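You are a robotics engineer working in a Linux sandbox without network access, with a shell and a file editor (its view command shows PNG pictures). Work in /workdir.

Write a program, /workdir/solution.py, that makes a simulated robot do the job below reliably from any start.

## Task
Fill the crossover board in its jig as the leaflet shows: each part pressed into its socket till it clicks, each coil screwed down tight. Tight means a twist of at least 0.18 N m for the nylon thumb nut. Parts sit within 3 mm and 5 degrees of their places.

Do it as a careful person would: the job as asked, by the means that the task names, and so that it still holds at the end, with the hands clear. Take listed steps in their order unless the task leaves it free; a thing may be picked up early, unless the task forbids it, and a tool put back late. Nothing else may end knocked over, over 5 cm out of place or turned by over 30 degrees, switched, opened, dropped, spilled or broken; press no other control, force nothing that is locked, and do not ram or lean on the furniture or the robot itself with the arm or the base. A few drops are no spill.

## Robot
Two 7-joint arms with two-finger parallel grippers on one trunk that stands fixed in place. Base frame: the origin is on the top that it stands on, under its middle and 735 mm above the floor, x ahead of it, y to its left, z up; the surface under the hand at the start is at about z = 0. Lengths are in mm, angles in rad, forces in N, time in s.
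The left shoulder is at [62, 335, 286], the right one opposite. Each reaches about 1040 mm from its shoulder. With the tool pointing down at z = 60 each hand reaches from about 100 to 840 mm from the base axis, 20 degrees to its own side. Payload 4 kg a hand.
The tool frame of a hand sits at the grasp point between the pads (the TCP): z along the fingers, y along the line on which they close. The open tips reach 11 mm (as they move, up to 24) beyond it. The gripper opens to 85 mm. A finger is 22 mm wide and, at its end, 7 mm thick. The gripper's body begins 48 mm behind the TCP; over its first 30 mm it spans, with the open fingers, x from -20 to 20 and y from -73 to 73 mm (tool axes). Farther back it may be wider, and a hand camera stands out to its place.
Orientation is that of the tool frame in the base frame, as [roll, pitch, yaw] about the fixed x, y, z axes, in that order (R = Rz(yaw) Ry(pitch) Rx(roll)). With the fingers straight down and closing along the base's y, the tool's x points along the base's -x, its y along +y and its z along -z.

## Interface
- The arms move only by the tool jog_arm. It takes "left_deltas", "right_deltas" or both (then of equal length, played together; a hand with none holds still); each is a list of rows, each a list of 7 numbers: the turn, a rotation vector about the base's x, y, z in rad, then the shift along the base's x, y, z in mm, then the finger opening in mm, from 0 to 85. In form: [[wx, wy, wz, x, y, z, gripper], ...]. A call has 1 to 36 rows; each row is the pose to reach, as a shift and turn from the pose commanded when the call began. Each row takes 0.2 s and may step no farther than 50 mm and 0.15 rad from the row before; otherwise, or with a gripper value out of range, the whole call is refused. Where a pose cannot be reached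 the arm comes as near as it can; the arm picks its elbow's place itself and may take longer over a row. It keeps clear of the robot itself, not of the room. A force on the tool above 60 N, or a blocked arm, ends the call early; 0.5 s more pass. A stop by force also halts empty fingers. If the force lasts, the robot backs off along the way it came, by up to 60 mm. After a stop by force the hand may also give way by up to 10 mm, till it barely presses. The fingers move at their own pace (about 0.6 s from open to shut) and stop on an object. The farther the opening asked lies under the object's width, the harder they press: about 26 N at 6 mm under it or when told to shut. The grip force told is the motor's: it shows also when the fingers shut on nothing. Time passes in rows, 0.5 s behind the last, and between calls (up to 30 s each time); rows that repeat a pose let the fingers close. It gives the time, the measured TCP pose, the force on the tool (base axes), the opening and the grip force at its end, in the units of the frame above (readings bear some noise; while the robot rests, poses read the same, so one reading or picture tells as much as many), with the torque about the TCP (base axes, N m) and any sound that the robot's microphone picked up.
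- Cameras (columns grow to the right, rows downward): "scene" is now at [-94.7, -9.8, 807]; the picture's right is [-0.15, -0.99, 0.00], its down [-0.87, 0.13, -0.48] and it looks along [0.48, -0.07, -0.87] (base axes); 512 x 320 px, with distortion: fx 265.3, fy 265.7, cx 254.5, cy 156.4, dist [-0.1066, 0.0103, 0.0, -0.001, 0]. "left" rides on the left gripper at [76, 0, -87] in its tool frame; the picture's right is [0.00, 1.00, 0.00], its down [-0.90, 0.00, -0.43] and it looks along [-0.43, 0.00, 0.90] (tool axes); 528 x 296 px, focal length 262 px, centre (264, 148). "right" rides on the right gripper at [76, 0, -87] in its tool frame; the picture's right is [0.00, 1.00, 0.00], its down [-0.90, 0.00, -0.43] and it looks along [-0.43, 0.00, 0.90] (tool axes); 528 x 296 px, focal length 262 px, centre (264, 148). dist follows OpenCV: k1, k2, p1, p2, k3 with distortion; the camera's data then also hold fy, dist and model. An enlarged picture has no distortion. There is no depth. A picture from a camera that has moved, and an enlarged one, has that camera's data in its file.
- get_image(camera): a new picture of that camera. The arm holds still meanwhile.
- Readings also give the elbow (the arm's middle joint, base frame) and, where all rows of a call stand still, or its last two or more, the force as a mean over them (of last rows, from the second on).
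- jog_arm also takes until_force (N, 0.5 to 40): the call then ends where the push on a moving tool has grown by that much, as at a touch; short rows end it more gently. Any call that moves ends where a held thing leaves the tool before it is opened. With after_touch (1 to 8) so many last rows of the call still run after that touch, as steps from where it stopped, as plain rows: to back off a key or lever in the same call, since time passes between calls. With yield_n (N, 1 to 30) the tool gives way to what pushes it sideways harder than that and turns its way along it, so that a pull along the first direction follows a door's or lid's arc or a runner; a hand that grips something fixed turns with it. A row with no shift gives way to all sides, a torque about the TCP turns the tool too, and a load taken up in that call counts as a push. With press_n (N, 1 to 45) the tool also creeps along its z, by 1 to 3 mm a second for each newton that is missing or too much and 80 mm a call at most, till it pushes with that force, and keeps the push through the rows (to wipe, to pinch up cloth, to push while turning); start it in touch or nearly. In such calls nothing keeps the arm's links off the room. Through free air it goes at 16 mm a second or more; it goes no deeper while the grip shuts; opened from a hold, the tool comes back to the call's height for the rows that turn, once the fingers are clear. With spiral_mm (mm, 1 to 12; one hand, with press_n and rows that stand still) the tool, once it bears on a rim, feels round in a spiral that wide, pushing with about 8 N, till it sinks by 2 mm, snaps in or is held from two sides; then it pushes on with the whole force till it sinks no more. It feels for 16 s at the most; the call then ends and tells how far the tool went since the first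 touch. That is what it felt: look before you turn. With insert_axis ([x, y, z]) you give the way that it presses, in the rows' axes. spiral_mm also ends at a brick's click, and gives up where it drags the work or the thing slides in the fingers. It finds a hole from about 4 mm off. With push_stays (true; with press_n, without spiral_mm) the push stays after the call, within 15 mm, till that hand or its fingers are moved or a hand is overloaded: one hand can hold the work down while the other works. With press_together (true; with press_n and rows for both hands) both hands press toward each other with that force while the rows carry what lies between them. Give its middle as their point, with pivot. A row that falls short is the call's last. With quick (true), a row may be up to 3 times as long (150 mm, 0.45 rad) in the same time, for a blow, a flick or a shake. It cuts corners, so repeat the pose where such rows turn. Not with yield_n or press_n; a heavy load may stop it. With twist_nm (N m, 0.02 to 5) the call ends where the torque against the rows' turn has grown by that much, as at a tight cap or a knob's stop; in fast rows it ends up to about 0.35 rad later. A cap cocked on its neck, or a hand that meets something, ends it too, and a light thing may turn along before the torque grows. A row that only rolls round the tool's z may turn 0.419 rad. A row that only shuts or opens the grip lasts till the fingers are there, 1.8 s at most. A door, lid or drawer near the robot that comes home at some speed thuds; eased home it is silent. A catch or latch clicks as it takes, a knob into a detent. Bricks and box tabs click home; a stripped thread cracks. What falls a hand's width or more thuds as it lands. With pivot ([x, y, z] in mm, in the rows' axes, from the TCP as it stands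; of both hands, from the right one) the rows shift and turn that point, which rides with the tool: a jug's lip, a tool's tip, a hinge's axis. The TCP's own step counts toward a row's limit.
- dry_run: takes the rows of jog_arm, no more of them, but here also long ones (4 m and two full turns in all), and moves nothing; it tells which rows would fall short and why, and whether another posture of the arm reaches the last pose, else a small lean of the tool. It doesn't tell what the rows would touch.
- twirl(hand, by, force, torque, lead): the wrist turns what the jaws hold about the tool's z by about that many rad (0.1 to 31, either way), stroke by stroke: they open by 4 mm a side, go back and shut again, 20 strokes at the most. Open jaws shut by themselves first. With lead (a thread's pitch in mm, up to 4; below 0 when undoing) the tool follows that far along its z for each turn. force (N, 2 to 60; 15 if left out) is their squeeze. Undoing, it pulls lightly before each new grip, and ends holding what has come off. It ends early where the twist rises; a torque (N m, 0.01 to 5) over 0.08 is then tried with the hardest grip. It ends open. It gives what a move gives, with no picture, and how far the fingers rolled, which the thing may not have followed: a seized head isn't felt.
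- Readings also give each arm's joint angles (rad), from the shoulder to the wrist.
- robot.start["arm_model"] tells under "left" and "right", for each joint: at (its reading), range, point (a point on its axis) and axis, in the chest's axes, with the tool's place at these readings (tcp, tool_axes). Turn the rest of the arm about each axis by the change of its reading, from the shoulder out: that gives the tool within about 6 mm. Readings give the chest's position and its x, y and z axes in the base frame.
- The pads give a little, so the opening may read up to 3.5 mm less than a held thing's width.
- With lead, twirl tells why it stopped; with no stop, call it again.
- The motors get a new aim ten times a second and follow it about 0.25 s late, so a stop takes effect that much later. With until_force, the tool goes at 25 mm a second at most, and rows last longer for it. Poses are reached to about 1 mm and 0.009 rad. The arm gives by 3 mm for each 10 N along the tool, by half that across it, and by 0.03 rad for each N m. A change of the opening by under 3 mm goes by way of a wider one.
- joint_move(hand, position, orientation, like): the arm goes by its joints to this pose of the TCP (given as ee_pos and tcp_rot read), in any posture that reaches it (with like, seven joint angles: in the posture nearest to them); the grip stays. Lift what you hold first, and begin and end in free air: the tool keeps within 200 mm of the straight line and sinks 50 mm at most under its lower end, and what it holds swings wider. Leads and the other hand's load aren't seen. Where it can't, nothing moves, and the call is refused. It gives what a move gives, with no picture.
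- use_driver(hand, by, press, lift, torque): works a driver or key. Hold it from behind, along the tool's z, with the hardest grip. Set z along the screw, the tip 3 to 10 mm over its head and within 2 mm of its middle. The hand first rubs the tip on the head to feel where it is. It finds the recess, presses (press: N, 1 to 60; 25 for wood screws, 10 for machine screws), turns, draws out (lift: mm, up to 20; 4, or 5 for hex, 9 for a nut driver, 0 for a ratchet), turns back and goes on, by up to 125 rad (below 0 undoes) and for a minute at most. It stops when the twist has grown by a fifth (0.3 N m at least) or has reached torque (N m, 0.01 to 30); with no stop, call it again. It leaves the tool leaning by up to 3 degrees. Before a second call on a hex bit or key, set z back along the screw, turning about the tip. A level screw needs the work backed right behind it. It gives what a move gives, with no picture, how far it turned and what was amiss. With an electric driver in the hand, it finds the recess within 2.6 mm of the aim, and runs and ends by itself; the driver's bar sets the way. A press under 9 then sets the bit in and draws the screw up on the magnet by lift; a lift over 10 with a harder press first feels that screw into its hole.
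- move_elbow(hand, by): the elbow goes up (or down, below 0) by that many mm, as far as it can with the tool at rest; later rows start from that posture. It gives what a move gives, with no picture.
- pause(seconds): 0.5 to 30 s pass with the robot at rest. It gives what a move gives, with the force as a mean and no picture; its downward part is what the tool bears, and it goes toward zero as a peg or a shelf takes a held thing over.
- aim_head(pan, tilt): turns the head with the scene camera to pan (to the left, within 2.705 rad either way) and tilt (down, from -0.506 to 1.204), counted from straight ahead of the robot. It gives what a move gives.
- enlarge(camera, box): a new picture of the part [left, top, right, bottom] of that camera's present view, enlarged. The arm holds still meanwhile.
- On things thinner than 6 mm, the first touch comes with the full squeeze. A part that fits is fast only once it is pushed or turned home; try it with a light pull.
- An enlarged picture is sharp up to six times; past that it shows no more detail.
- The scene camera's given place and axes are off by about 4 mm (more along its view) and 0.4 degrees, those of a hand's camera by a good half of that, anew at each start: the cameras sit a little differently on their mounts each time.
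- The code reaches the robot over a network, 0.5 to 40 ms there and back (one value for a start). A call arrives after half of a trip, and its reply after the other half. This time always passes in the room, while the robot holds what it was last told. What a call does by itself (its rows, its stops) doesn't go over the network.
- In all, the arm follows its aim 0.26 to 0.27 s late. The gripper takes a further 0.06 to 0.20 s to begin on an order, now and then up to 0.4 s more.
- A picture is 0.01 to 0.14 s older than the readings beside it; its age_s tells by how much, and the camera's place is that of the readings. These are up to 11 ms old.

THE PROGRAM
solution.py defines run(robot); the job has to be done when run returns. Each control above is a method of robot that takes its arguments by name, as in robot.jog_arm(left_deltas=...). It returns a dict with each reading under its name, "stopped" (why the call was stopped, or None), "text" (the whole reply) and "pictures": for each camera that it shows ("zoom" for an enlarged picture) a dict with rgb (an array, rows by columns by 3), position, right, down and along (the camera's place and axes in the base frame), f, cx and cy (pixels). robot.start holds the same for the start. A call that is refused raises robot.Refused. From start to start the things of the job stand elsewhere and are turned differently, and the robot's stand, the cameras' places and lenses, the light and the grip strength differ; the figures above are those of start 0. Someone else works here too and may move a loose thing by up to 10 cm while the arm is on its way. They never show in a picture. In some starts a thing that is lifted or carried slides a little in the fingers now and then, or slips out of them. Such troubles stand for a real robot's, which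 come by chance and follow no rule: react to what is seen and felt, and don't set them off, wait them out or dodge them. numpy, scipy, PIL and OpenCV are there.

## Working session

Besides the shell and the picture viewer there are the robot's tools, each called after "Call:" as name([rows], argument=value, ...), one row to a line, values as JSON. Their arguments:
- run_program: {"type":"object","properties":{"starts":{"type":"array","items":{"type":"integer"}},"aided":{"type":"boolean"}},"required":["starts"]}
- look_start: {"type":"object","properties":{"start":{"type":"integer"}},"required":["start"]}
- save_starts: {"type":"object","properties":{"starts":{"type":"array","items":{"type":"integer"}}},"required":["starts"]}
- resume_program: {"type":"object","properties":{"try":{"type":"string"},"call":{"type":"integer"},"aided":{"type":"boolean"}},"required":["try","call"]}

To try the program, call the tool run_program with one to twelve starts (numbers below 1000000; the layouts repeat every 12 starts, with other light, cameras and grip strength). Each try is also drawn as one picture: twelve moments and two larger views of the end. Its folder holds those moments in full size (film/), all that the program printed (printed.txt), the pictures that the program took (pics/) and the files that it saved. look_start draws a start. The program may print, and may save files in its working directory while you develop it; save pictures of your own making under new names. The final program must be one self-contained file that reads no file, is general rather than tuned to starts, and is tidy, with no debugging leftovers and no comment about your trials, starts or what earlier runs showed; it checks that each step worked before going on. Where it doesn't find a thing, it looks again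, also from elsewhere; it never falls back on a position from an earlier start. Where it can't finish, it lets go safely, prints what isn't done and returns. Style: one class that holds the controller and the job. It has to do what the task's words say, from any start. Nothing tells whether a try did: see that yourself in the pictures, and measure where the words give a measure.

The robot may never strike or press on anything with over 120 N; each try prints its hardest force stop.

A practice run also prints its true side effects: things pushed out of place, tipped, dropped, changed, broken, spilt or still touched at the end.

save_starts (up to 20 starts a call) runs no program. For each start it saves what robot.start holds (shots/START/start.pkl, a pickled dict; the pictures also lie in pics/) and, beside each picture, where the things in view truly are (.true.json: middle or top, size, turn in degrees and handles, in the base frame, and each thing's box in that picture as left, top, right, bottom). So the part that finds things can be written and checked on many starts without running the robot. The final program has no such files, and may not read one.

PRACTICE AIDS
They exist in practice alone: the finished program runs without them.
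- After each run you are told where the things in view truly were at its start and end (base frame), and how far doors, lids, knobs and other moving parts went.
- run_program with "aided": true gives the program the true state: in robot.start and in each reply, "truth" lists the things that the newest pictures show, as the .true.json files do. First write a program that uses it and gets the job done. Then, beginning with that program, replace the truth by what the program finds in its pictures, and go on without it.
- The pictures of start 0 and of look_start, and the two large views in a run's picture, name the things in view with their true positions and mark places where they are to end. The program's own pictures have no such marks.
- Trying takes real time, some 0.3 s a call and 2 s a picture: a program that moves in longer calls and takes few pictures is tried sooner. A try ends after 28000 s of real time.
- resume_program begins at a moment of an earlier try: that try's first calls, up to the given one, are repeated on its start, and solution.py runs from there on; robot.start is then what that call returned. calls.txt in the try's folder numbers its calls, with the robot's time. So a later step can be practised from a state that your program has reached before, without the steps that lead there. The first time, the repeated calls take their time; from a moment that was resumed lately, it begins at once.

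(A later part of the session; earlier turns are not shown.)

```bash
cd /workdir; wc -l src/*.py; cat src/00_head.py src/10_geometry.py
```

```text
   77 src/00_head.py
  175 src/10_geometry.py
   92 src/15_arm.py
  236 src/20_fit.py
  148 src/25_colour.py
  128 src/27_scene.py
  124 src/28_parts.py
   93 src/30_plan.py
  228 src/50_robot.py
  111 src/52_find.py
   95 src/54_plan.py
 1507 total
"""Fill the crossover board: coils onto their studs, thumb nuts tight, then the plug-in parts.

The plug-in parts lie on their sides. One hand picks a part up, the other takes it over by its top
end, and presses it into its socket. Things are measured by fitting their edges in enlarged pictures
of the hand cameras, which are first calibrated on the rings of the sockets.

Lengths are in mm and poses are 4 x 4 matrices. A part's frame sits in the middle of its body, with
x along its row of pins and z from the pins to its top. The board's frame sits on top of its middle
socket, with x toward the studs.
"""
from functools import lru_cache
from itertools import islice, product
from types import SimpleNamespace as Record

import cv2
import numpy as np
from scipy.optimize import least_squares, minimize
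from scipy.spatial.transform import Rotation

HANDS = ("left", "right")
DEG = np.pi / 180
X, Y, Z = np.eye(3)


def kind_of_part(colour, size, pitch=0.0, bore=0.0, is_round=False, keyed=False):
    return Record(colour=colour, half=np.array(size) / 2, pitch=pitch, bore=bore, is_round=is_round, keyed=keyed)


KINDS = {
    "large coil": kind_of_part("coil", (55, 55, 24), bore=7.4, is_round=True),
    "medium coil": kind_of_part("coil", (45, 45, 20), bore=7.4, is_round=True),
    "small coil": kind_of_part("coil", (35, 35, 17), bore=7.4, is_round=True),
    "thumb nut": kind_of_part("white", (23.6, 23.6, 14), bore=6.6, is_round=True),
    "resistor": kind_of_part("white", (30, 11, 16), pitch=21),
    "red capacitor": kind_of_part("red", (26, 11, 20), pitch=18),
    "yellow capacitor": kind_of_part("yellow", (32, 18, 28), pitch=24),
    "blue capacitor": kind_of_part("blue", (20, 20, 34), pitch=8, is_round=True),
    "fuse": kind_of_part("orange", (20, 9, 16), pitch=13),
    "grey terminal block": kind_of_part("grey", (21, 14, 17), pitch=10.5, keyed=True),
    "green terminal block": kind_of_part("green", (21, 14, 17), pitch=10.5, keyed=True),
    "rack": kind_of_part("wood", (110, 210, 12)),
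    "carton": kind_of_part("wood", (158, 239, 80)),
}
PIN_LENGTH = 6.0
LIMB_RADIUS = 54.0
HAND_CAMERA = np.array([[0, -0.9018, -0.4321, 76], [1, 0, 0, 0], [0, -0.4321, 0.9018, -87], [0, 0, 0, 1]])

# How far a hand comes in along its fingers, and the wrist's stroke on a nut (rad).
APPROACH = 55.0
STROKE = 4.4
# The play of each open finger beside a part, the room then wanted round the hand, and what that choice costs.
GRIP_PLAYS = ((5, 3, 0), (3, 2, 0.8), (2, 1, 2))

# The leaflet: each stud's coil and place, and in their order the parts with their sockets (x, y, turn).
# A terminal block has its wire holes on its +y face, which the turn brings to the board's front.
STUDS = (("large coil", 57, 88), ("medium coil", 57, 0), ("small coil", 57, -85))
SOCKETS = (
    ("resistor", 0, 76, 0), ("resistor", 0, 0, 0), ("resistor", 0, -38, 0),
    ("red capacitor", -48, 66, 90), ("red capacitor", -48, -66, 90),
    ("yellow capacitor", 0, 38, 0), ("yellow capacitor", 0, -76, 0),
    ("blue capacitor", 0, 114, 0), ("blue capacitor", 0, -114, 0),
    ("fuse", -48, 22, 90),
    ("green terminal block", -48, 110, 90), ("grey terminal block", -48, -22, 90), ("grey terminal block", -48, -110, 90),
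)
SOCKET_HEIGHT = 7.0
SOCKET_LEVEL = 20.8
STUD_EXCESS = 10.0
BENCH_HALF_WIDTH = 590.0

# The corners of the tent that the leaflet forms, over the middle of its footprint.
LEAFLET = np.array([(x, y, z) for x, z in ((-96, 0), (96, 0), (61, 257)) for y in (-211, 211)], float)

# Ranges of hue and saturation, once the table has its usual tint.
TABLE_TINT = np.float32([0.95, 1.0, 1.05])
HUES = {"red": (340, 8, 0.5, 1), "orange": (8, 33, 0.62, 1), "yellow": (40, 68, 0.62, 1), "green": (95, 158, 0.35, 1),
        "teal": (162, 200, 0.4, 1), "blue": (202, 250, 0.55, 1), "wood": (12, 48, 0.2, 0.95)}


# ---------------------------------------------------------------- poses and solids

def unit(v):
    v = np.asarray(v, float)
    return v / np.maximum(np.linalg.norm(v, axis=-1, keepdims=True), 1e-9)


def turn(axis, angle):
    """Rotation matrices about the coordinate axis 0, 1 or 2, for an angle or an array of angles."""
    c, s = np.cos(angle), np.sin(angle)
    i, j = (axis + 1) % 3, (axis + 2) % 3
    R = np.zeros(np.shape(angle) + (3, 3))
    R[..., axis, axis] = 1
    R[..., i, i], R[..., j, j], R[..., j, i], R[..., i, j] = c, c, s, -s
    return R


def spin(vector):
    return Rotation.from_rotvec(vector).as_matrix()


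def spin_of(R):
    return Rotation.from_matrix(R).as_rotvec()


def axes(z, x):
    """The rotation with this z axis whose x axis is nearest to the given one."""
    z = unit(z)
    y = unit(np.cross(z, x))
    return np.stack([np.cross(y, z), y, z + 0 * y], -1)


def pose(p=(0, 0, 0), R=np.eye(3)):
    p, R = np.asarray(p, float), np.asarray(R, float)
    T = np.zeros(np.broadcast_shapes(p.shape[:-1], R.shape[:-2]) + (4, 4))
    T[..., :3, :3], T[..., :3, 3], T[..., 3, 3] = R, p, 1
    return T


def inverse(T):
    return np.linalg.inv(T)


def placed(T, points):
    """Points (n, 3) given in the frame or frames T, in the outer frame."""
    return np.asarray(points, float) @ np.swapaxes(T[..., :3, :3], -1, -2) + T[..., None, :3, 3]


def shifted(T, by):
    return pose(T[..., :3, 3] + by, T[..., :3, :3])


def gap(A, B):
    """Distance and angle between two poses."""
    return np.linalg.norm(A[:3, 3] - B[:3, 3]), np.linalg.norm(spin_of(A[:3, :3] @ B[:3, :3].T))


def straight(A, B, step=40.0):
    """Poses along the straight way from one pose to another."""
    distance, angle = gap(A, B)
    shares = np.linspace(0, 1, int(max(distance / step, angle / 0.13)) + 2)[1:, None]
    return pose(A[:3, 3] + shares * (B - A)[:3, 3], spin(shares * spin_of(B[:3, :3] @ A[:3, :3].T)) @ A[:3, :3])


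def solid(T, half, is_round=False):
    """A box, or a cylinder about its z axis."""
    return Record(T=T, half=np.asarray(half, float), is_round=is_round)


def block(x, y, z, T=np.eye(4), is_round=False):
    """The solid between these limits in the frame T."""
    limits = np.sort([x, y, z], axis=1)
    return solid(T @ pose(limits.mean(1)), (limits[:, 1] - limits[:, 0]) / 2, is_round)


def moved(T, solids):
    return [solid(T @ s.T, s.half, s.is_round) for s in solids]


def distance_to(solids, points):
    """Signed distance from points (.., 3) to the nearest of the solids."""
    nearest = np.full(points.shape[:-1], np.inf)
    for s in solids:
        local = np.abs((points - s.T[:3, 3]) @ s.T[:3, :3])
        out = local - s.half
        if s.is_round:
            out[..., 0], out[..., 1] = np.hypot(local[..., 0], local[..., 1]) - s.half[0], -s.half[0]
        inside = np.minimum(np.maximum(np.maximum(out[..., 0], out[..., 1]), out[..., 2]), 0)
        out = np.maximum(out, 0)
        nearest = np.minimum(nearest, np.sqrt(np.einsum("...i,...i", out, out)) + inside)
    return nearest


def clearance(solids, points, enough=20.0, floor=0.0):
    """The distance from points (.., 3) to the solids and to the floor level, as far as it is less than enough."""
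    result, flat = np.minimum(points[..., 2] - floor, enough), points.reshape(-1, 3)
    low, high = flat.min(0), flat.max(0)
    for s in solids:
        extent = np.abs(s.T[:3, :3]) @ s.half + enough
        if (s.T[:3, 3] - extent < high).all() and (s.T[:3, 3] + extent > low).all():
            result = np.minimum(result, distance_to([s], points))
    return result


def skin(s, spacing):
    """Points on a solid's surface."""
    ticks = [np.linspace(-h, h, int(np.ceil(2 * h / spacing)) + 1) for h in s.half]
    grid = np.stack(np.meshgrid(*ticks), -1).reshape(-1, 3)
    grid = grid[np.isclose(np.abs(grid), s.half).any(1)]
    if s.is_round:
        grid[:, :2] = unit(grid[:, :2]) * np.abs(grid[:, :2]).max(1, keepdims=True)
    return placed(s.T, grid)


def hidden(solids, points, eye, swell=0.0):
    """Whether one of the solids stands between the eye and each point."""
    result = np.zeros(points.shape[:-1], bool)
    for s in solids:
        start = (points - s.T[:3, 3]) @ s.T[:3, :3]
        way = (eye - points) @ s.T[:3, :3] + 1e-9
        ends = (-(s.half + swell) - start) / way, (s.half + swell - start) / way
        enter, leave = np.minimum(*ends), np.maximum(*ends)
        if s.is_round:
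            a, b = (way[..., :2] ** 2).sum(-1), (way * start)[..., :2].sum(-1)
            root = np.sqrt(np.maximum(b * b - a * ((start[..., :2] ** 2).sum(-1) - (s.half[0] + swell) ** 2), 0))
            enter[..., 0], leave[..., 0] = (-b - root) / a, (-b + root) / a
        result |= np.maximum(enter.max(-1), 0) < np.minimum(leave.min(-1), 1)
    return result


def part_solids(name, T=np.eye(4)):
    """A part's body, and a slab round its pins."""
    kind = KINDS[name]
    solids = [solid(T, kind.half, kind.is_round)]
    if kind.pitch:
        w, foot = kind.pitch / 2 + 0.7, -kind.half[2]
        solids.append(block((-w, w), (-0.7, 0.7), (foot - PIN_LENGTH, foot), T))
    return solids


def tip_reach(opening):
    """How far the finger tips stand beyond the TCP."""
    return np.sqrt(57.5 ** 2 - (opening / 2 - 5.5) ** 2) - 33.3


def finger_solids(opening):
    tip, solids = tip_reach(opening), []
    for x, inner, outer, back, front in ((11, 0, 7, 37.5, 0), (7.5, 7, 13.2, 40, 6.5), (12, 0, 31, 57, 38)):
        solids += [block((-x, x), side * (opening / 2 + np.array([inner, outer])), (tip - back, tip - front))
                   for side in (1, -1)]
    return solids


def hand_solids(opening):
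    """The gripper with its cameras and the wrist, in the tool frame."""
    span = max(66, opening / 2 + 31)
    return finger_solids(opening) + [
        block((-20, 20), (-span, span), (-100, min(-48, tip_reach(opening) - 57))),
        block((-20, 20), (opening / 2 - 6, span), (-60, tip_reach(opening) - 55)),
        block((-20, 20), (6 - opening / 2, -span), (-60, tip_reach(opening) - 55)),
        block((-38, 38), (-38, 38), (-275, -100), is_round=True),
        block((-53, -30), (-17, 17), (-123, -82)),
        block((64, 100), (-14, 14), (-117, -81)),
        block((35, 70), (-6, 6), (-127, -103)),
        block((35, 80), (-46, 46), (-170, -131)),
    ]


@lru_cache(maxsize=None)
def hand_skin(opening):
    """Points on the fingers, and points on the rest of the hand."""
    solids = hand_solids(opening)
    return (np.vstack([skin(s, 5.5) for s in solids[:2]] + [skin(s, 8) for s in solids[2:4]]),
            np.vstack([skin(s, 14) for s in solids[4:6]] + [skin(s, 24) for s in solids[6:]]))
```

```bash
cd /workdir; cat src/15_arm.py src/30_plan.py src/54_plan.py
```

```text
# ---------------------------------------------------------------- the arms

def arm_of(model, chest):
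    """An arm's links and axes with all joints at zero."""
    P, A = np.vstack([model["point"], model["tcp"]]) + chest, unit(model["axis"])
    R = np.array(model["tool_axes"]).T
    for i, angle in enumerate(model["at"]):
        back = spin(-angle * A[i])
        P[i + 1:], A[i + 1:], R = (P[i + 1:] - P[i]) @ back.T + P[i], A[i + 1:] @ back.T, back @ R
    axis = np.abs(A).argmax(1)
    low, high = np.array(model["range"]).T
    upper, fore, hand = np.diff(P[[1, 3, 5, 7], 2])
    return Record(axis=axis, sign=np.sign(A[np.arange(7), axis]), base=P[0], links=np.diff(P, axis=0), tool=np.round(R),
                  low=low, high=high, shoulder=np.r_[P[0, :2], P[1, 2]], upper=upper, fore=fore, hand=hand)


def forward(arm, q):
    """The places of the joints (.., 7, 3) and the tool's pose."""
    R, places = np.eye(3), [np.broadcast_to(arm.base, q.shape[:-1] + (3,))]
    for i in range(7):
        R = R @ turn(arm.axis[i], arm.sign[i] * q[..., i])
        places.append(places[-1] + R @ arm.links[i])
    return np.stack(places[:-1], -2), pose(places[-1], R @ arm.tool)


def ball_joint(R):
    return np.stack([np.arctan2(R[..., 1, 2], R[..., 0, 2]), np.arccos(np.clip(R[..., 2, 2], -1, 1)),
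                     np.arctan2(R[..., 2, 1], -R[..., 2, 0])], -1)


def backward(arm, T, swivel):
    """Joint angles for tool poses and swivels of the elbow (broadcast), and their room to the limits."""
    wrist = T[..., :3, 3] - arm.hand * T[..., :3, 2]
    aim, a, b = wrist - arm.shoulder + np.zeros(np.shape(swivel) + (3,)), arm.upper, arm.fore
    for _ in range(3):
        way = unit(aim)
        bend = np.arccos(np.clip(((aim * aim).sum(-1) - a * a - b * b) / (2 * a * b), -1, 1))
        up = unit(Z - way * way[..., 2:])
        out = up * np.cos(swivel)[..., None] + np.cross(way, up) * np.sin(swivel)[..., None]
        lift = np.arctan2(b * np.sin(bend), a + b * np.cos(bend))[..., None]
        z, y = way * np.cos(lift) + out * np.sin(lift), np.cross(out, way)
        upper = np.stack([np.cross(y, z), y, z], -1)
        rest = np.swapaxes(upper @ turn(1, bend), -1, -2) @ T[..., :3, :3] @ arm.tool.T
        q = np.concatenate([ball_joint(upper), bend[..., None], ball_joint(rest)], -1) * arm.sign
        miss = wrist - forward(arm, q)[0][..., 5, :]
        aim = aim + miss
    backward_lean = np.abs(q[..., 2]) > 2
    q[backward_lean, :3] = q[backward_lean, :3] * [1, -1, 1] - np.pi * np.sign(q[backward_lean, :3]) * [1, 0, 1]
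    room = np.minimum(q - arm.low, arm.high - q)
    room[..., 3] = np.minimum(3 * (arm.high[3] - q[..., 3]), q[..., 3] - 0.15)
    room[..., 5] = np.minimum(room[..., 5], np.abs(q[..., 5]))
    return q, np.where(np.linalg.norm(miss, axis=-1) < 4, room.min(-1), -1.0)


def posture(arm, T):
    """Joint angles for tool poses with the elbow up, and their strain: 0 at ease, infinite out of reach."""
    q, room = backward(arm, T[..., None, :, :], np.array([0, -20, 20]) * DEG)
    strain = 6 * np.maximum(0.65 - np.maximum(room, 0), 0) ** 2 + np.maximum(np.abs(q[..., 4]) - 1.6, 0)
    return q[..., 0, :], np.where(room[..., 0] > 0.12, strain @ [0.5, 0.25, 0.25], np.inf)


def limb_points(places):
    """Points along the upper arm and the forearm."""
    share = np.linspace(0, 1, 7)[:, None]
    return np.concatenate([places[..., [a], :] * (1 - share) + places[..., [b], :] * share for a, b in ((1, 3), (3, 5))], -2)[..., 2:, :]


def rod(a, b, radius, excess=0.0):
    return solid(pose((a + b) / 2, axes(b - a, (0.6, 0.7, 0.4))), (radius, radius, np.linalg.norm(b - a) / 2 + excess), True)


def limb_solids(places):
    """The upper arm and the forearm."""
    return [rod(places[1], places[3], LIMB_RADIUS + 12, 45), rod(places[3], places[5], LIMB_RADIUS, 45)]


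def trunk_solids(arms):
    """What stands still of the robot: the head's pole with its foot and plate, and the arms' bases."""
    return [rod(0 * Z, 42 * Z, 51), block((-110, 66), (-27, 27), (55, 92)), rod(np.r_[-6, 0, 80], np.r_[-140, 0, 650], 22)] + [
        s for arm in arms for s in (rod(arm.base * [1, 1, 0], arm.base, 49), rod(arm.base, arm.shoulder, 57, 30))]


def other(hand):
    return HANDS[hand == "left"]


# The turns of the tool, and the lines of sight in its camera, among which a viewpoint is chosen.
LOOKING_DOWN = np.array([spin(tilt * DEG * turn(2, way * DEG) @ X) @ turn(2, yaw * DEG) @ axes(-Z, X)
                         for tilt, way in [(0, 0), *product((22, 44), range(0, 360, 45))] for yaw in range(0, 360, 30)])
SIGHT_LINES = unit(list(product((-0.38, 0, 0.38), (-0.3, -0.03), [1])))


# ---------------------------------------------------------------- grips

def pinches(name, up):
    """Where fingers can close on a part that has this direction up: line, width, middle, contact points and their area."""
    kind, half = KINDS[name], KINDS[name].half

    def face(a, b, reach_a, reach_b):
        ticks = [(np.arange(n) + 0.5) * 2 * reach / n - reach for reach in (reach_a, reach_b) for n in [int(1.5 * reach)]]
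        points = np.array([s * a + t * b for s, t in product(*ticks)])
        return points, 4 * reach_a * reach_b / len(points)

    if kind.is_round:
        level = unit(np.cross(Z, up)) if abs(up[2]) < 0.99 else X
        ways = [(way, 2 * half[0], 0 * Z, *face(np.cross(Z, way), Z, 3.5, half[2])) for way in turn(2, np.arange(0, 180, 15) * DEG) @ level]
    else:
        ways = [(X, 2 * half[0], 0 * Z, *face(Y, Z, half[1], half[2])), (Y, 2 * half[1], 0 * Z, *face(X, Z, half[0], half[2]))]
    if kind.pitch:
        tips = np.vstack([face(X, Y, 2.5, 2.5)[0] + side * kind.pitch / 2 * X for side in (1, -1)])
        ways.append((Z, 2 * half[2] + PIN_LENGTH, -PIN_LENGTH / 2 * Z, tips, 4.2))
    else:
        ways.append((Z, 2 * half[2], 0 * Z, *face(X, Y, 0.7 * half[0], 0.7 * half[0])))
    return [way for way in ways if abs(way[0] @ up) < 0.56]


def grips_on(name, T):
    """Tool poses that grip a part where it lies, with the width gripped and how poor each grip is."""
    R, poses, widths, costs = T[:3, :3], [], [], []
    aside, height = (a.ravel() for a in np.meshgrid(np.arange(-21, 21.1, 1.5), (1.4, 3.5, 6, 9, 13.5)))
    for (way, width, middle, points, cell), tilt, flip in product(pinches(name, R[2]), range(-60, 61, 12), (1, -1)):
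        y, centre, tip = flip * R @ way, placed(T, [middle])[0], tip_reach(width)
        z = spin(tilt * DEG * y) @ unit(y * y[2] - Z)
        x = np.cross(y, z)
        corner = 11 * abs(x[2]) + (width / 2 + 9) * abs(y[2])
        depth = (max(lowest(name, T), 0) + height + corner - centre[2] - aside * x[2]) / z[2]
        across, along = points @ R.T @ x - aside[:, None], points @ R.T @ z - depth[:, None]
        area = cell * ((np.abs(across) < 11) & (along < 0) & (along > -36)).sum(1)
        enough = 0.85 * cell * len(points) if KINDS[name].bore and not way[2] else 110
        good = area >= (0.65 * enough if KINDS[name].bore else 36)
        poses.append(pose(centre + np.outer(aside, x) + np.outer(depth - tip, z), np.stack([x, y, z], 1))[good])
        widths.append(np.full(good.sum(), width))
        costs.append((2.5 * np.maximum(1 - area / enough, 0) * (2 if KINDS[name].bore else 1) + 1.5 * (1 + z[2]) + abs(tilt) / 100
                      + 0.015 * np.abs(aside) + 0.03 * height + 2 * abs(y[2]) + 1.5 * way[2])[good])
    return np.vstack(poses), np.concatenate(widths), np.concatenate(costs)


def backed(T, by):
    """Tool poses drawn back along their own z."""
    return shifted(T, -np.multiply.outer(by, T[:3, 2]))


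def between_hands(first, first_opening, second, second_opening):
    """The least room between two hands; the second may be at several poses."""
    fingers, body = hand_skin(round(second_opening))
    local, solids = inverse(first) @ second, hand_solids(first_opening)
    return min(clearance(solids, placed(local, fingers), 8, -np.inf).min(), clearance(solids, placed(local, body), 16, -np.inf).min() - 7)


def takeovers(name, giver, width, rolls=None):
    """Grips on a part's top end that keep clear of the giver's grip. All poses are in the part's frame."""
    kind, found = KINDS[name], []
    thickness, height = 2 * kind.half[1:]
    if rolls is None:
        rolls = np.arctan2(giver[1, 1], giver[0, 1]) + np.arange(4) * 90 * DEG if kind.is_round else (0, np.pi)
    for roll, cover in product(rolls, np.arange(min(height - 4, 19), 6.4, -1.1)):
        if found and found[-1].roll == roll:
            continue
        taker = pose((height / 2 - cover + tip_reach(thickness)) * Z, turn(2, roll) @ axes(-Z, X))
        room = min(between_hands(giver, width, backed(taker, [0, 10, 25, 55]), thickness + 8),
                   between_hands(giver, width, taker, thickness),
                   between_hands(taker, thickness, backed(giver, [0, 10, 25, 55]), width + 9))
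        if room > 1.7:
            found.append(Record(T=taker, width=thickness, roll=roll, cost=25 / cover + 1 / room))
    return sorted(found, key=lambda grip: grip.cost)


def meeting_poses(hand, giver, taker):
    """Poses of a part at which this hand might give it to the other, for two grips in the part's frame."""
    middle = giver[:3, 2] + taker[:3, 2]
    frame = axes(giver[:3, 2] - taker[:3, 2], middle if np.linalg.norm(middle) > 0.1 else giver[:3, 0])
    level = axes(-Y if hand == "left" else Y, -Z)
    turns = np.array([turn(2, yaw * DEG) @ turn(0, pitch * DEG) @ level @ turn(2, roll * DEG) @ frame.T
                      for yaw, pitch, roll in product((-40, -20, 0, 20, 40), (-15, 0, 15), range(-180, 180, 20))])
    turns = turns[np.maximum(turns[:, 2] @ giver[:3, 2], turns[:, 2] @ taker[:3, 2]) < 0.1]
    return pose(np.array(list(product((330, 400, 460), (-70, 0, 70), (90, 125, 170))))[:, None], turns).reshape(-1, 4, 4)


def levelled(name, up):
    """The direction in a part's frame, near this one, that is up when it rests on the table."""
    if KINDS[name].is_round and abs(up[2]) < 0.7:
        return unit(up * [1, 1, 0])
    return np.sign(up) * np.eye(3)[np.abs(up).argmax()]

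    # ------------------------------------------------------------ planning

    def free_grips(self, hand, thing):
        """The grips on a thing that this hand can take and lift, the best first."""
        arm, solids = self.arms[hand], self.obstacles(thing) + self.resting_solids(other(hand))
        poses, widths, costs = grips_on(thing.name, thing.T)
        q, strain = posture(arm, poses)
        strain += 0.4 * posture(arm, shifted(poses, -APPROACH * poses[:, :3, 2]))[1] + 0.12 * np.abs(q[:, 6])
        plays, margins, extras = np.array(GRIP_PLAYS).T
        costs = (costs + strain)[:, None] + extras
        order = np.argsort(costs, axis=None)[:np.isfinite(costs).sum()]
        near = [s for s in solids if distance_to([s], thing.place) < 90]
        body = np.vstack([skin(s, 9) for s in part_solids(thing.name, thing.T)])
        touching, blocked = min(clearance(near, body, floor=-99).min(), 1), {}
        for k, option in zip(*np.unravel_index(order, costs.shape)):
            T, opening, turned = poses[k], round(widths[k] + 2 * plays[option]), poses[k, :3, :3].tobytes()
            if blocked.get(turned, 0) > 12 or clearance(near, placed(T, hand_skin(opening)[0]), 4, -3).min() < margins[option]:
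                continue
            way_in = min(self.room(hand, backed(T, [0, 12, 28, APPROACH]), solids, opening), self.room(hand, T, solids, round(widths[k])))
            if way_in < margins[option] or self.limb_room(hand, q[k], solids) < 10:
                blocked[turned] = blocked.get(turned, 0) + (1 if way_in > -12 else 5)
                continue
            for way in (Z, -T[:3, 2]):
                lifts = np.outer([5, 14, 28, 45], way)
                if (clearance(near, body + lifts[:, None]).min() > touching - 1.5 and np.isfinite(posture(arm, shifted(T, lifts[-1]))[1])
                        and self.room(hand, shifted(T, lifts), solids, round(widths[k])) >= margins[option]):
                    yield Record(hand=hand, T=inverse(thing.T) @ T, width=widths[k], opening=opening, lift=lifts[-1], cost=costs[k, option])
                    break

    def seating(self, hand, name, grip, target):
        """The easiest free tool pose at which a grip (in the part's frame) has the part at its target, or None."""
        kind, arm, solids = KINDS[name], self.arms[hand], self.obstacles() + self.resting_solids(other(hand))
        turns = turn(2, np.arange(0, 360, 15 if kind.bore else 360 if kind.keyed else 180) * DEG)
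        parts = target @ pose(R=np.vstack([turns, turns @ turn(0, np.pi)]) if kind.bore else turns)
        poses = parts @ grip.T
        q, cost = posture(arm, poses)
        twist = -q[:, 6] * arm.sign[6] - (STROKE / 2 if name == "thumb nut" else 0)
        cost += 0.3 * posture(arm, shifted(poses, 45 * Z))[1] + 0.15 * np.abs(twist)
        cost[poses[:, 2, 2] > (-0.99 if name == "thumb nut" else -0.3)] = np.inf
        for k in np.argsort(cost)[:np.isfinite(cost).sum()]:
            T = shifted(poses[k], 3 * Z)
            ways = np.vstack([shifted(T, np.outer([0, 20, 45], Z)), backed(T, [15, 30, 50])])
            if self.room(hand, ways, solids, round(grip.width + 7)) > 2 and self.limb_room(hand, q[k], solids) > 10:
                return Record(T=poses[k], part=parts[k], cost=cost[k])
        return None

    def meeting(self, hand, giver, taker):
        """The easiest free pose of the part for a handover from this hand, or None."""
        parts, solids = meeting_poses(hand, giver.T, taker.T), self.obstacles()
        hands, grips = (hand, other(hand)), (giver, taker)
        postures = [posture(self.arms[h], parts @ grip.T) for h, grip in zip(hands, grips)]
        over_board = distance_to(board_solids(self.board)[:1], parts[:, :3, 3] * [1, 1, 0]) < 40
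        cost = sum(strain + 0.05 * np.abs(q[:, 6]) for q, strain in postures) + parts[:, 2, 3] / 120 + 0.5 * over_board
        for k in np.argsort(cost)[:min(250, np.isfinite(cost).sum())]:
            ways = [parts[k] @ np.vstack([backed(giver.T, [0, 70]), backed(giver.T, 70) @ pose(np.outer([45, -45], Y))]),
                    parts[k] @ backed(taker.T, [0, APPROACH])]
            limbs = [limb_solids(forward(self.arms[h], q[k])[0]) for h, (q, _) in zip(hands, postures)]
            if all(self.room(h, way, solids + limb, 50) > 12 and self.limb_room(h, q[k], solids + limb) > 20 and posture(self.arms[h], way)[1].max() < 2
                   for h, way, limb, (q, _) in zip(hands, ways, limbs[::-1], postures)):
                return Record(T=parts[k], cost=cost[k])
        return None

    def handover_plan(self, hand, name, giver, target):
        """How the other hand takes the part over from this grip and seats it, or None."""
        plans = []
        for taker in takeovers(name, giver.T, giver.width)[:2]:
            seat = self.seating(other(hand), name, taker, target)
            meeting = seat and self.meeting(hand, giver, taker)
            if meeting:
                plans.append(Record(taker=taker, T=meeting.T, cost=taker.cost + seat.cost + 0.5 * meeting.cost - 2))
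        return min(plans, key=lambda plan: plan.cost, default=None)

    def grip_to_finish(self, hand, thing, target):
        """The best grip of this hand from which the thing gets to its target without being put down, or None."""
        best, tried, name = None, {}, thing.name
        if not KINDS[name].bore and not np.isfinite(posture(self.arms[other(hand)], target @ pose(28 * Z, turn(2, np.array([0, np.pi])) @ axes(-Z, X)))[1]).any():
            return None
        for grip in islice(self.free_grips(hand, thing), 600):
            if best and grip.cost > best.cost - best.sequel + 0.8 or sum(tried.values()) > 14:
                break
            turned = np.round(grip.T[:3, :3], 2).tobytes()
            if abs(grip.T[2, 1]) > 0.5 or tried.get(turned, 0) > (0 if KINDS[name].bore else 1):
                continue
            if name == "thumb nut" and abs(grip.T[2, 2]) < 0.99 or not KINDS[name].bore and not takeovers(name, grip.T, grip.width):
                continue
            tried[turned] = tried.get(turned, 0) + 1
            sequel = self.seating(hand, name, grip, target) if KINDS[name].bore else self.handover_plan(hand, name, grip, target)
            if sequel and (best is None or grip.cost + sequel.cost < best.cost):
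                best, grip.sequel, grip.cost = grip, sequel.cost, grip.cost + sequel.cost
        return best

    def grip_to_move(self, thing):
        grips = [grip for hand in HANDS for grip in islice(self.free_grips(hand, thing), 1)]
        return min(grips, key=lambda grip: grip.cost, default=None)
```

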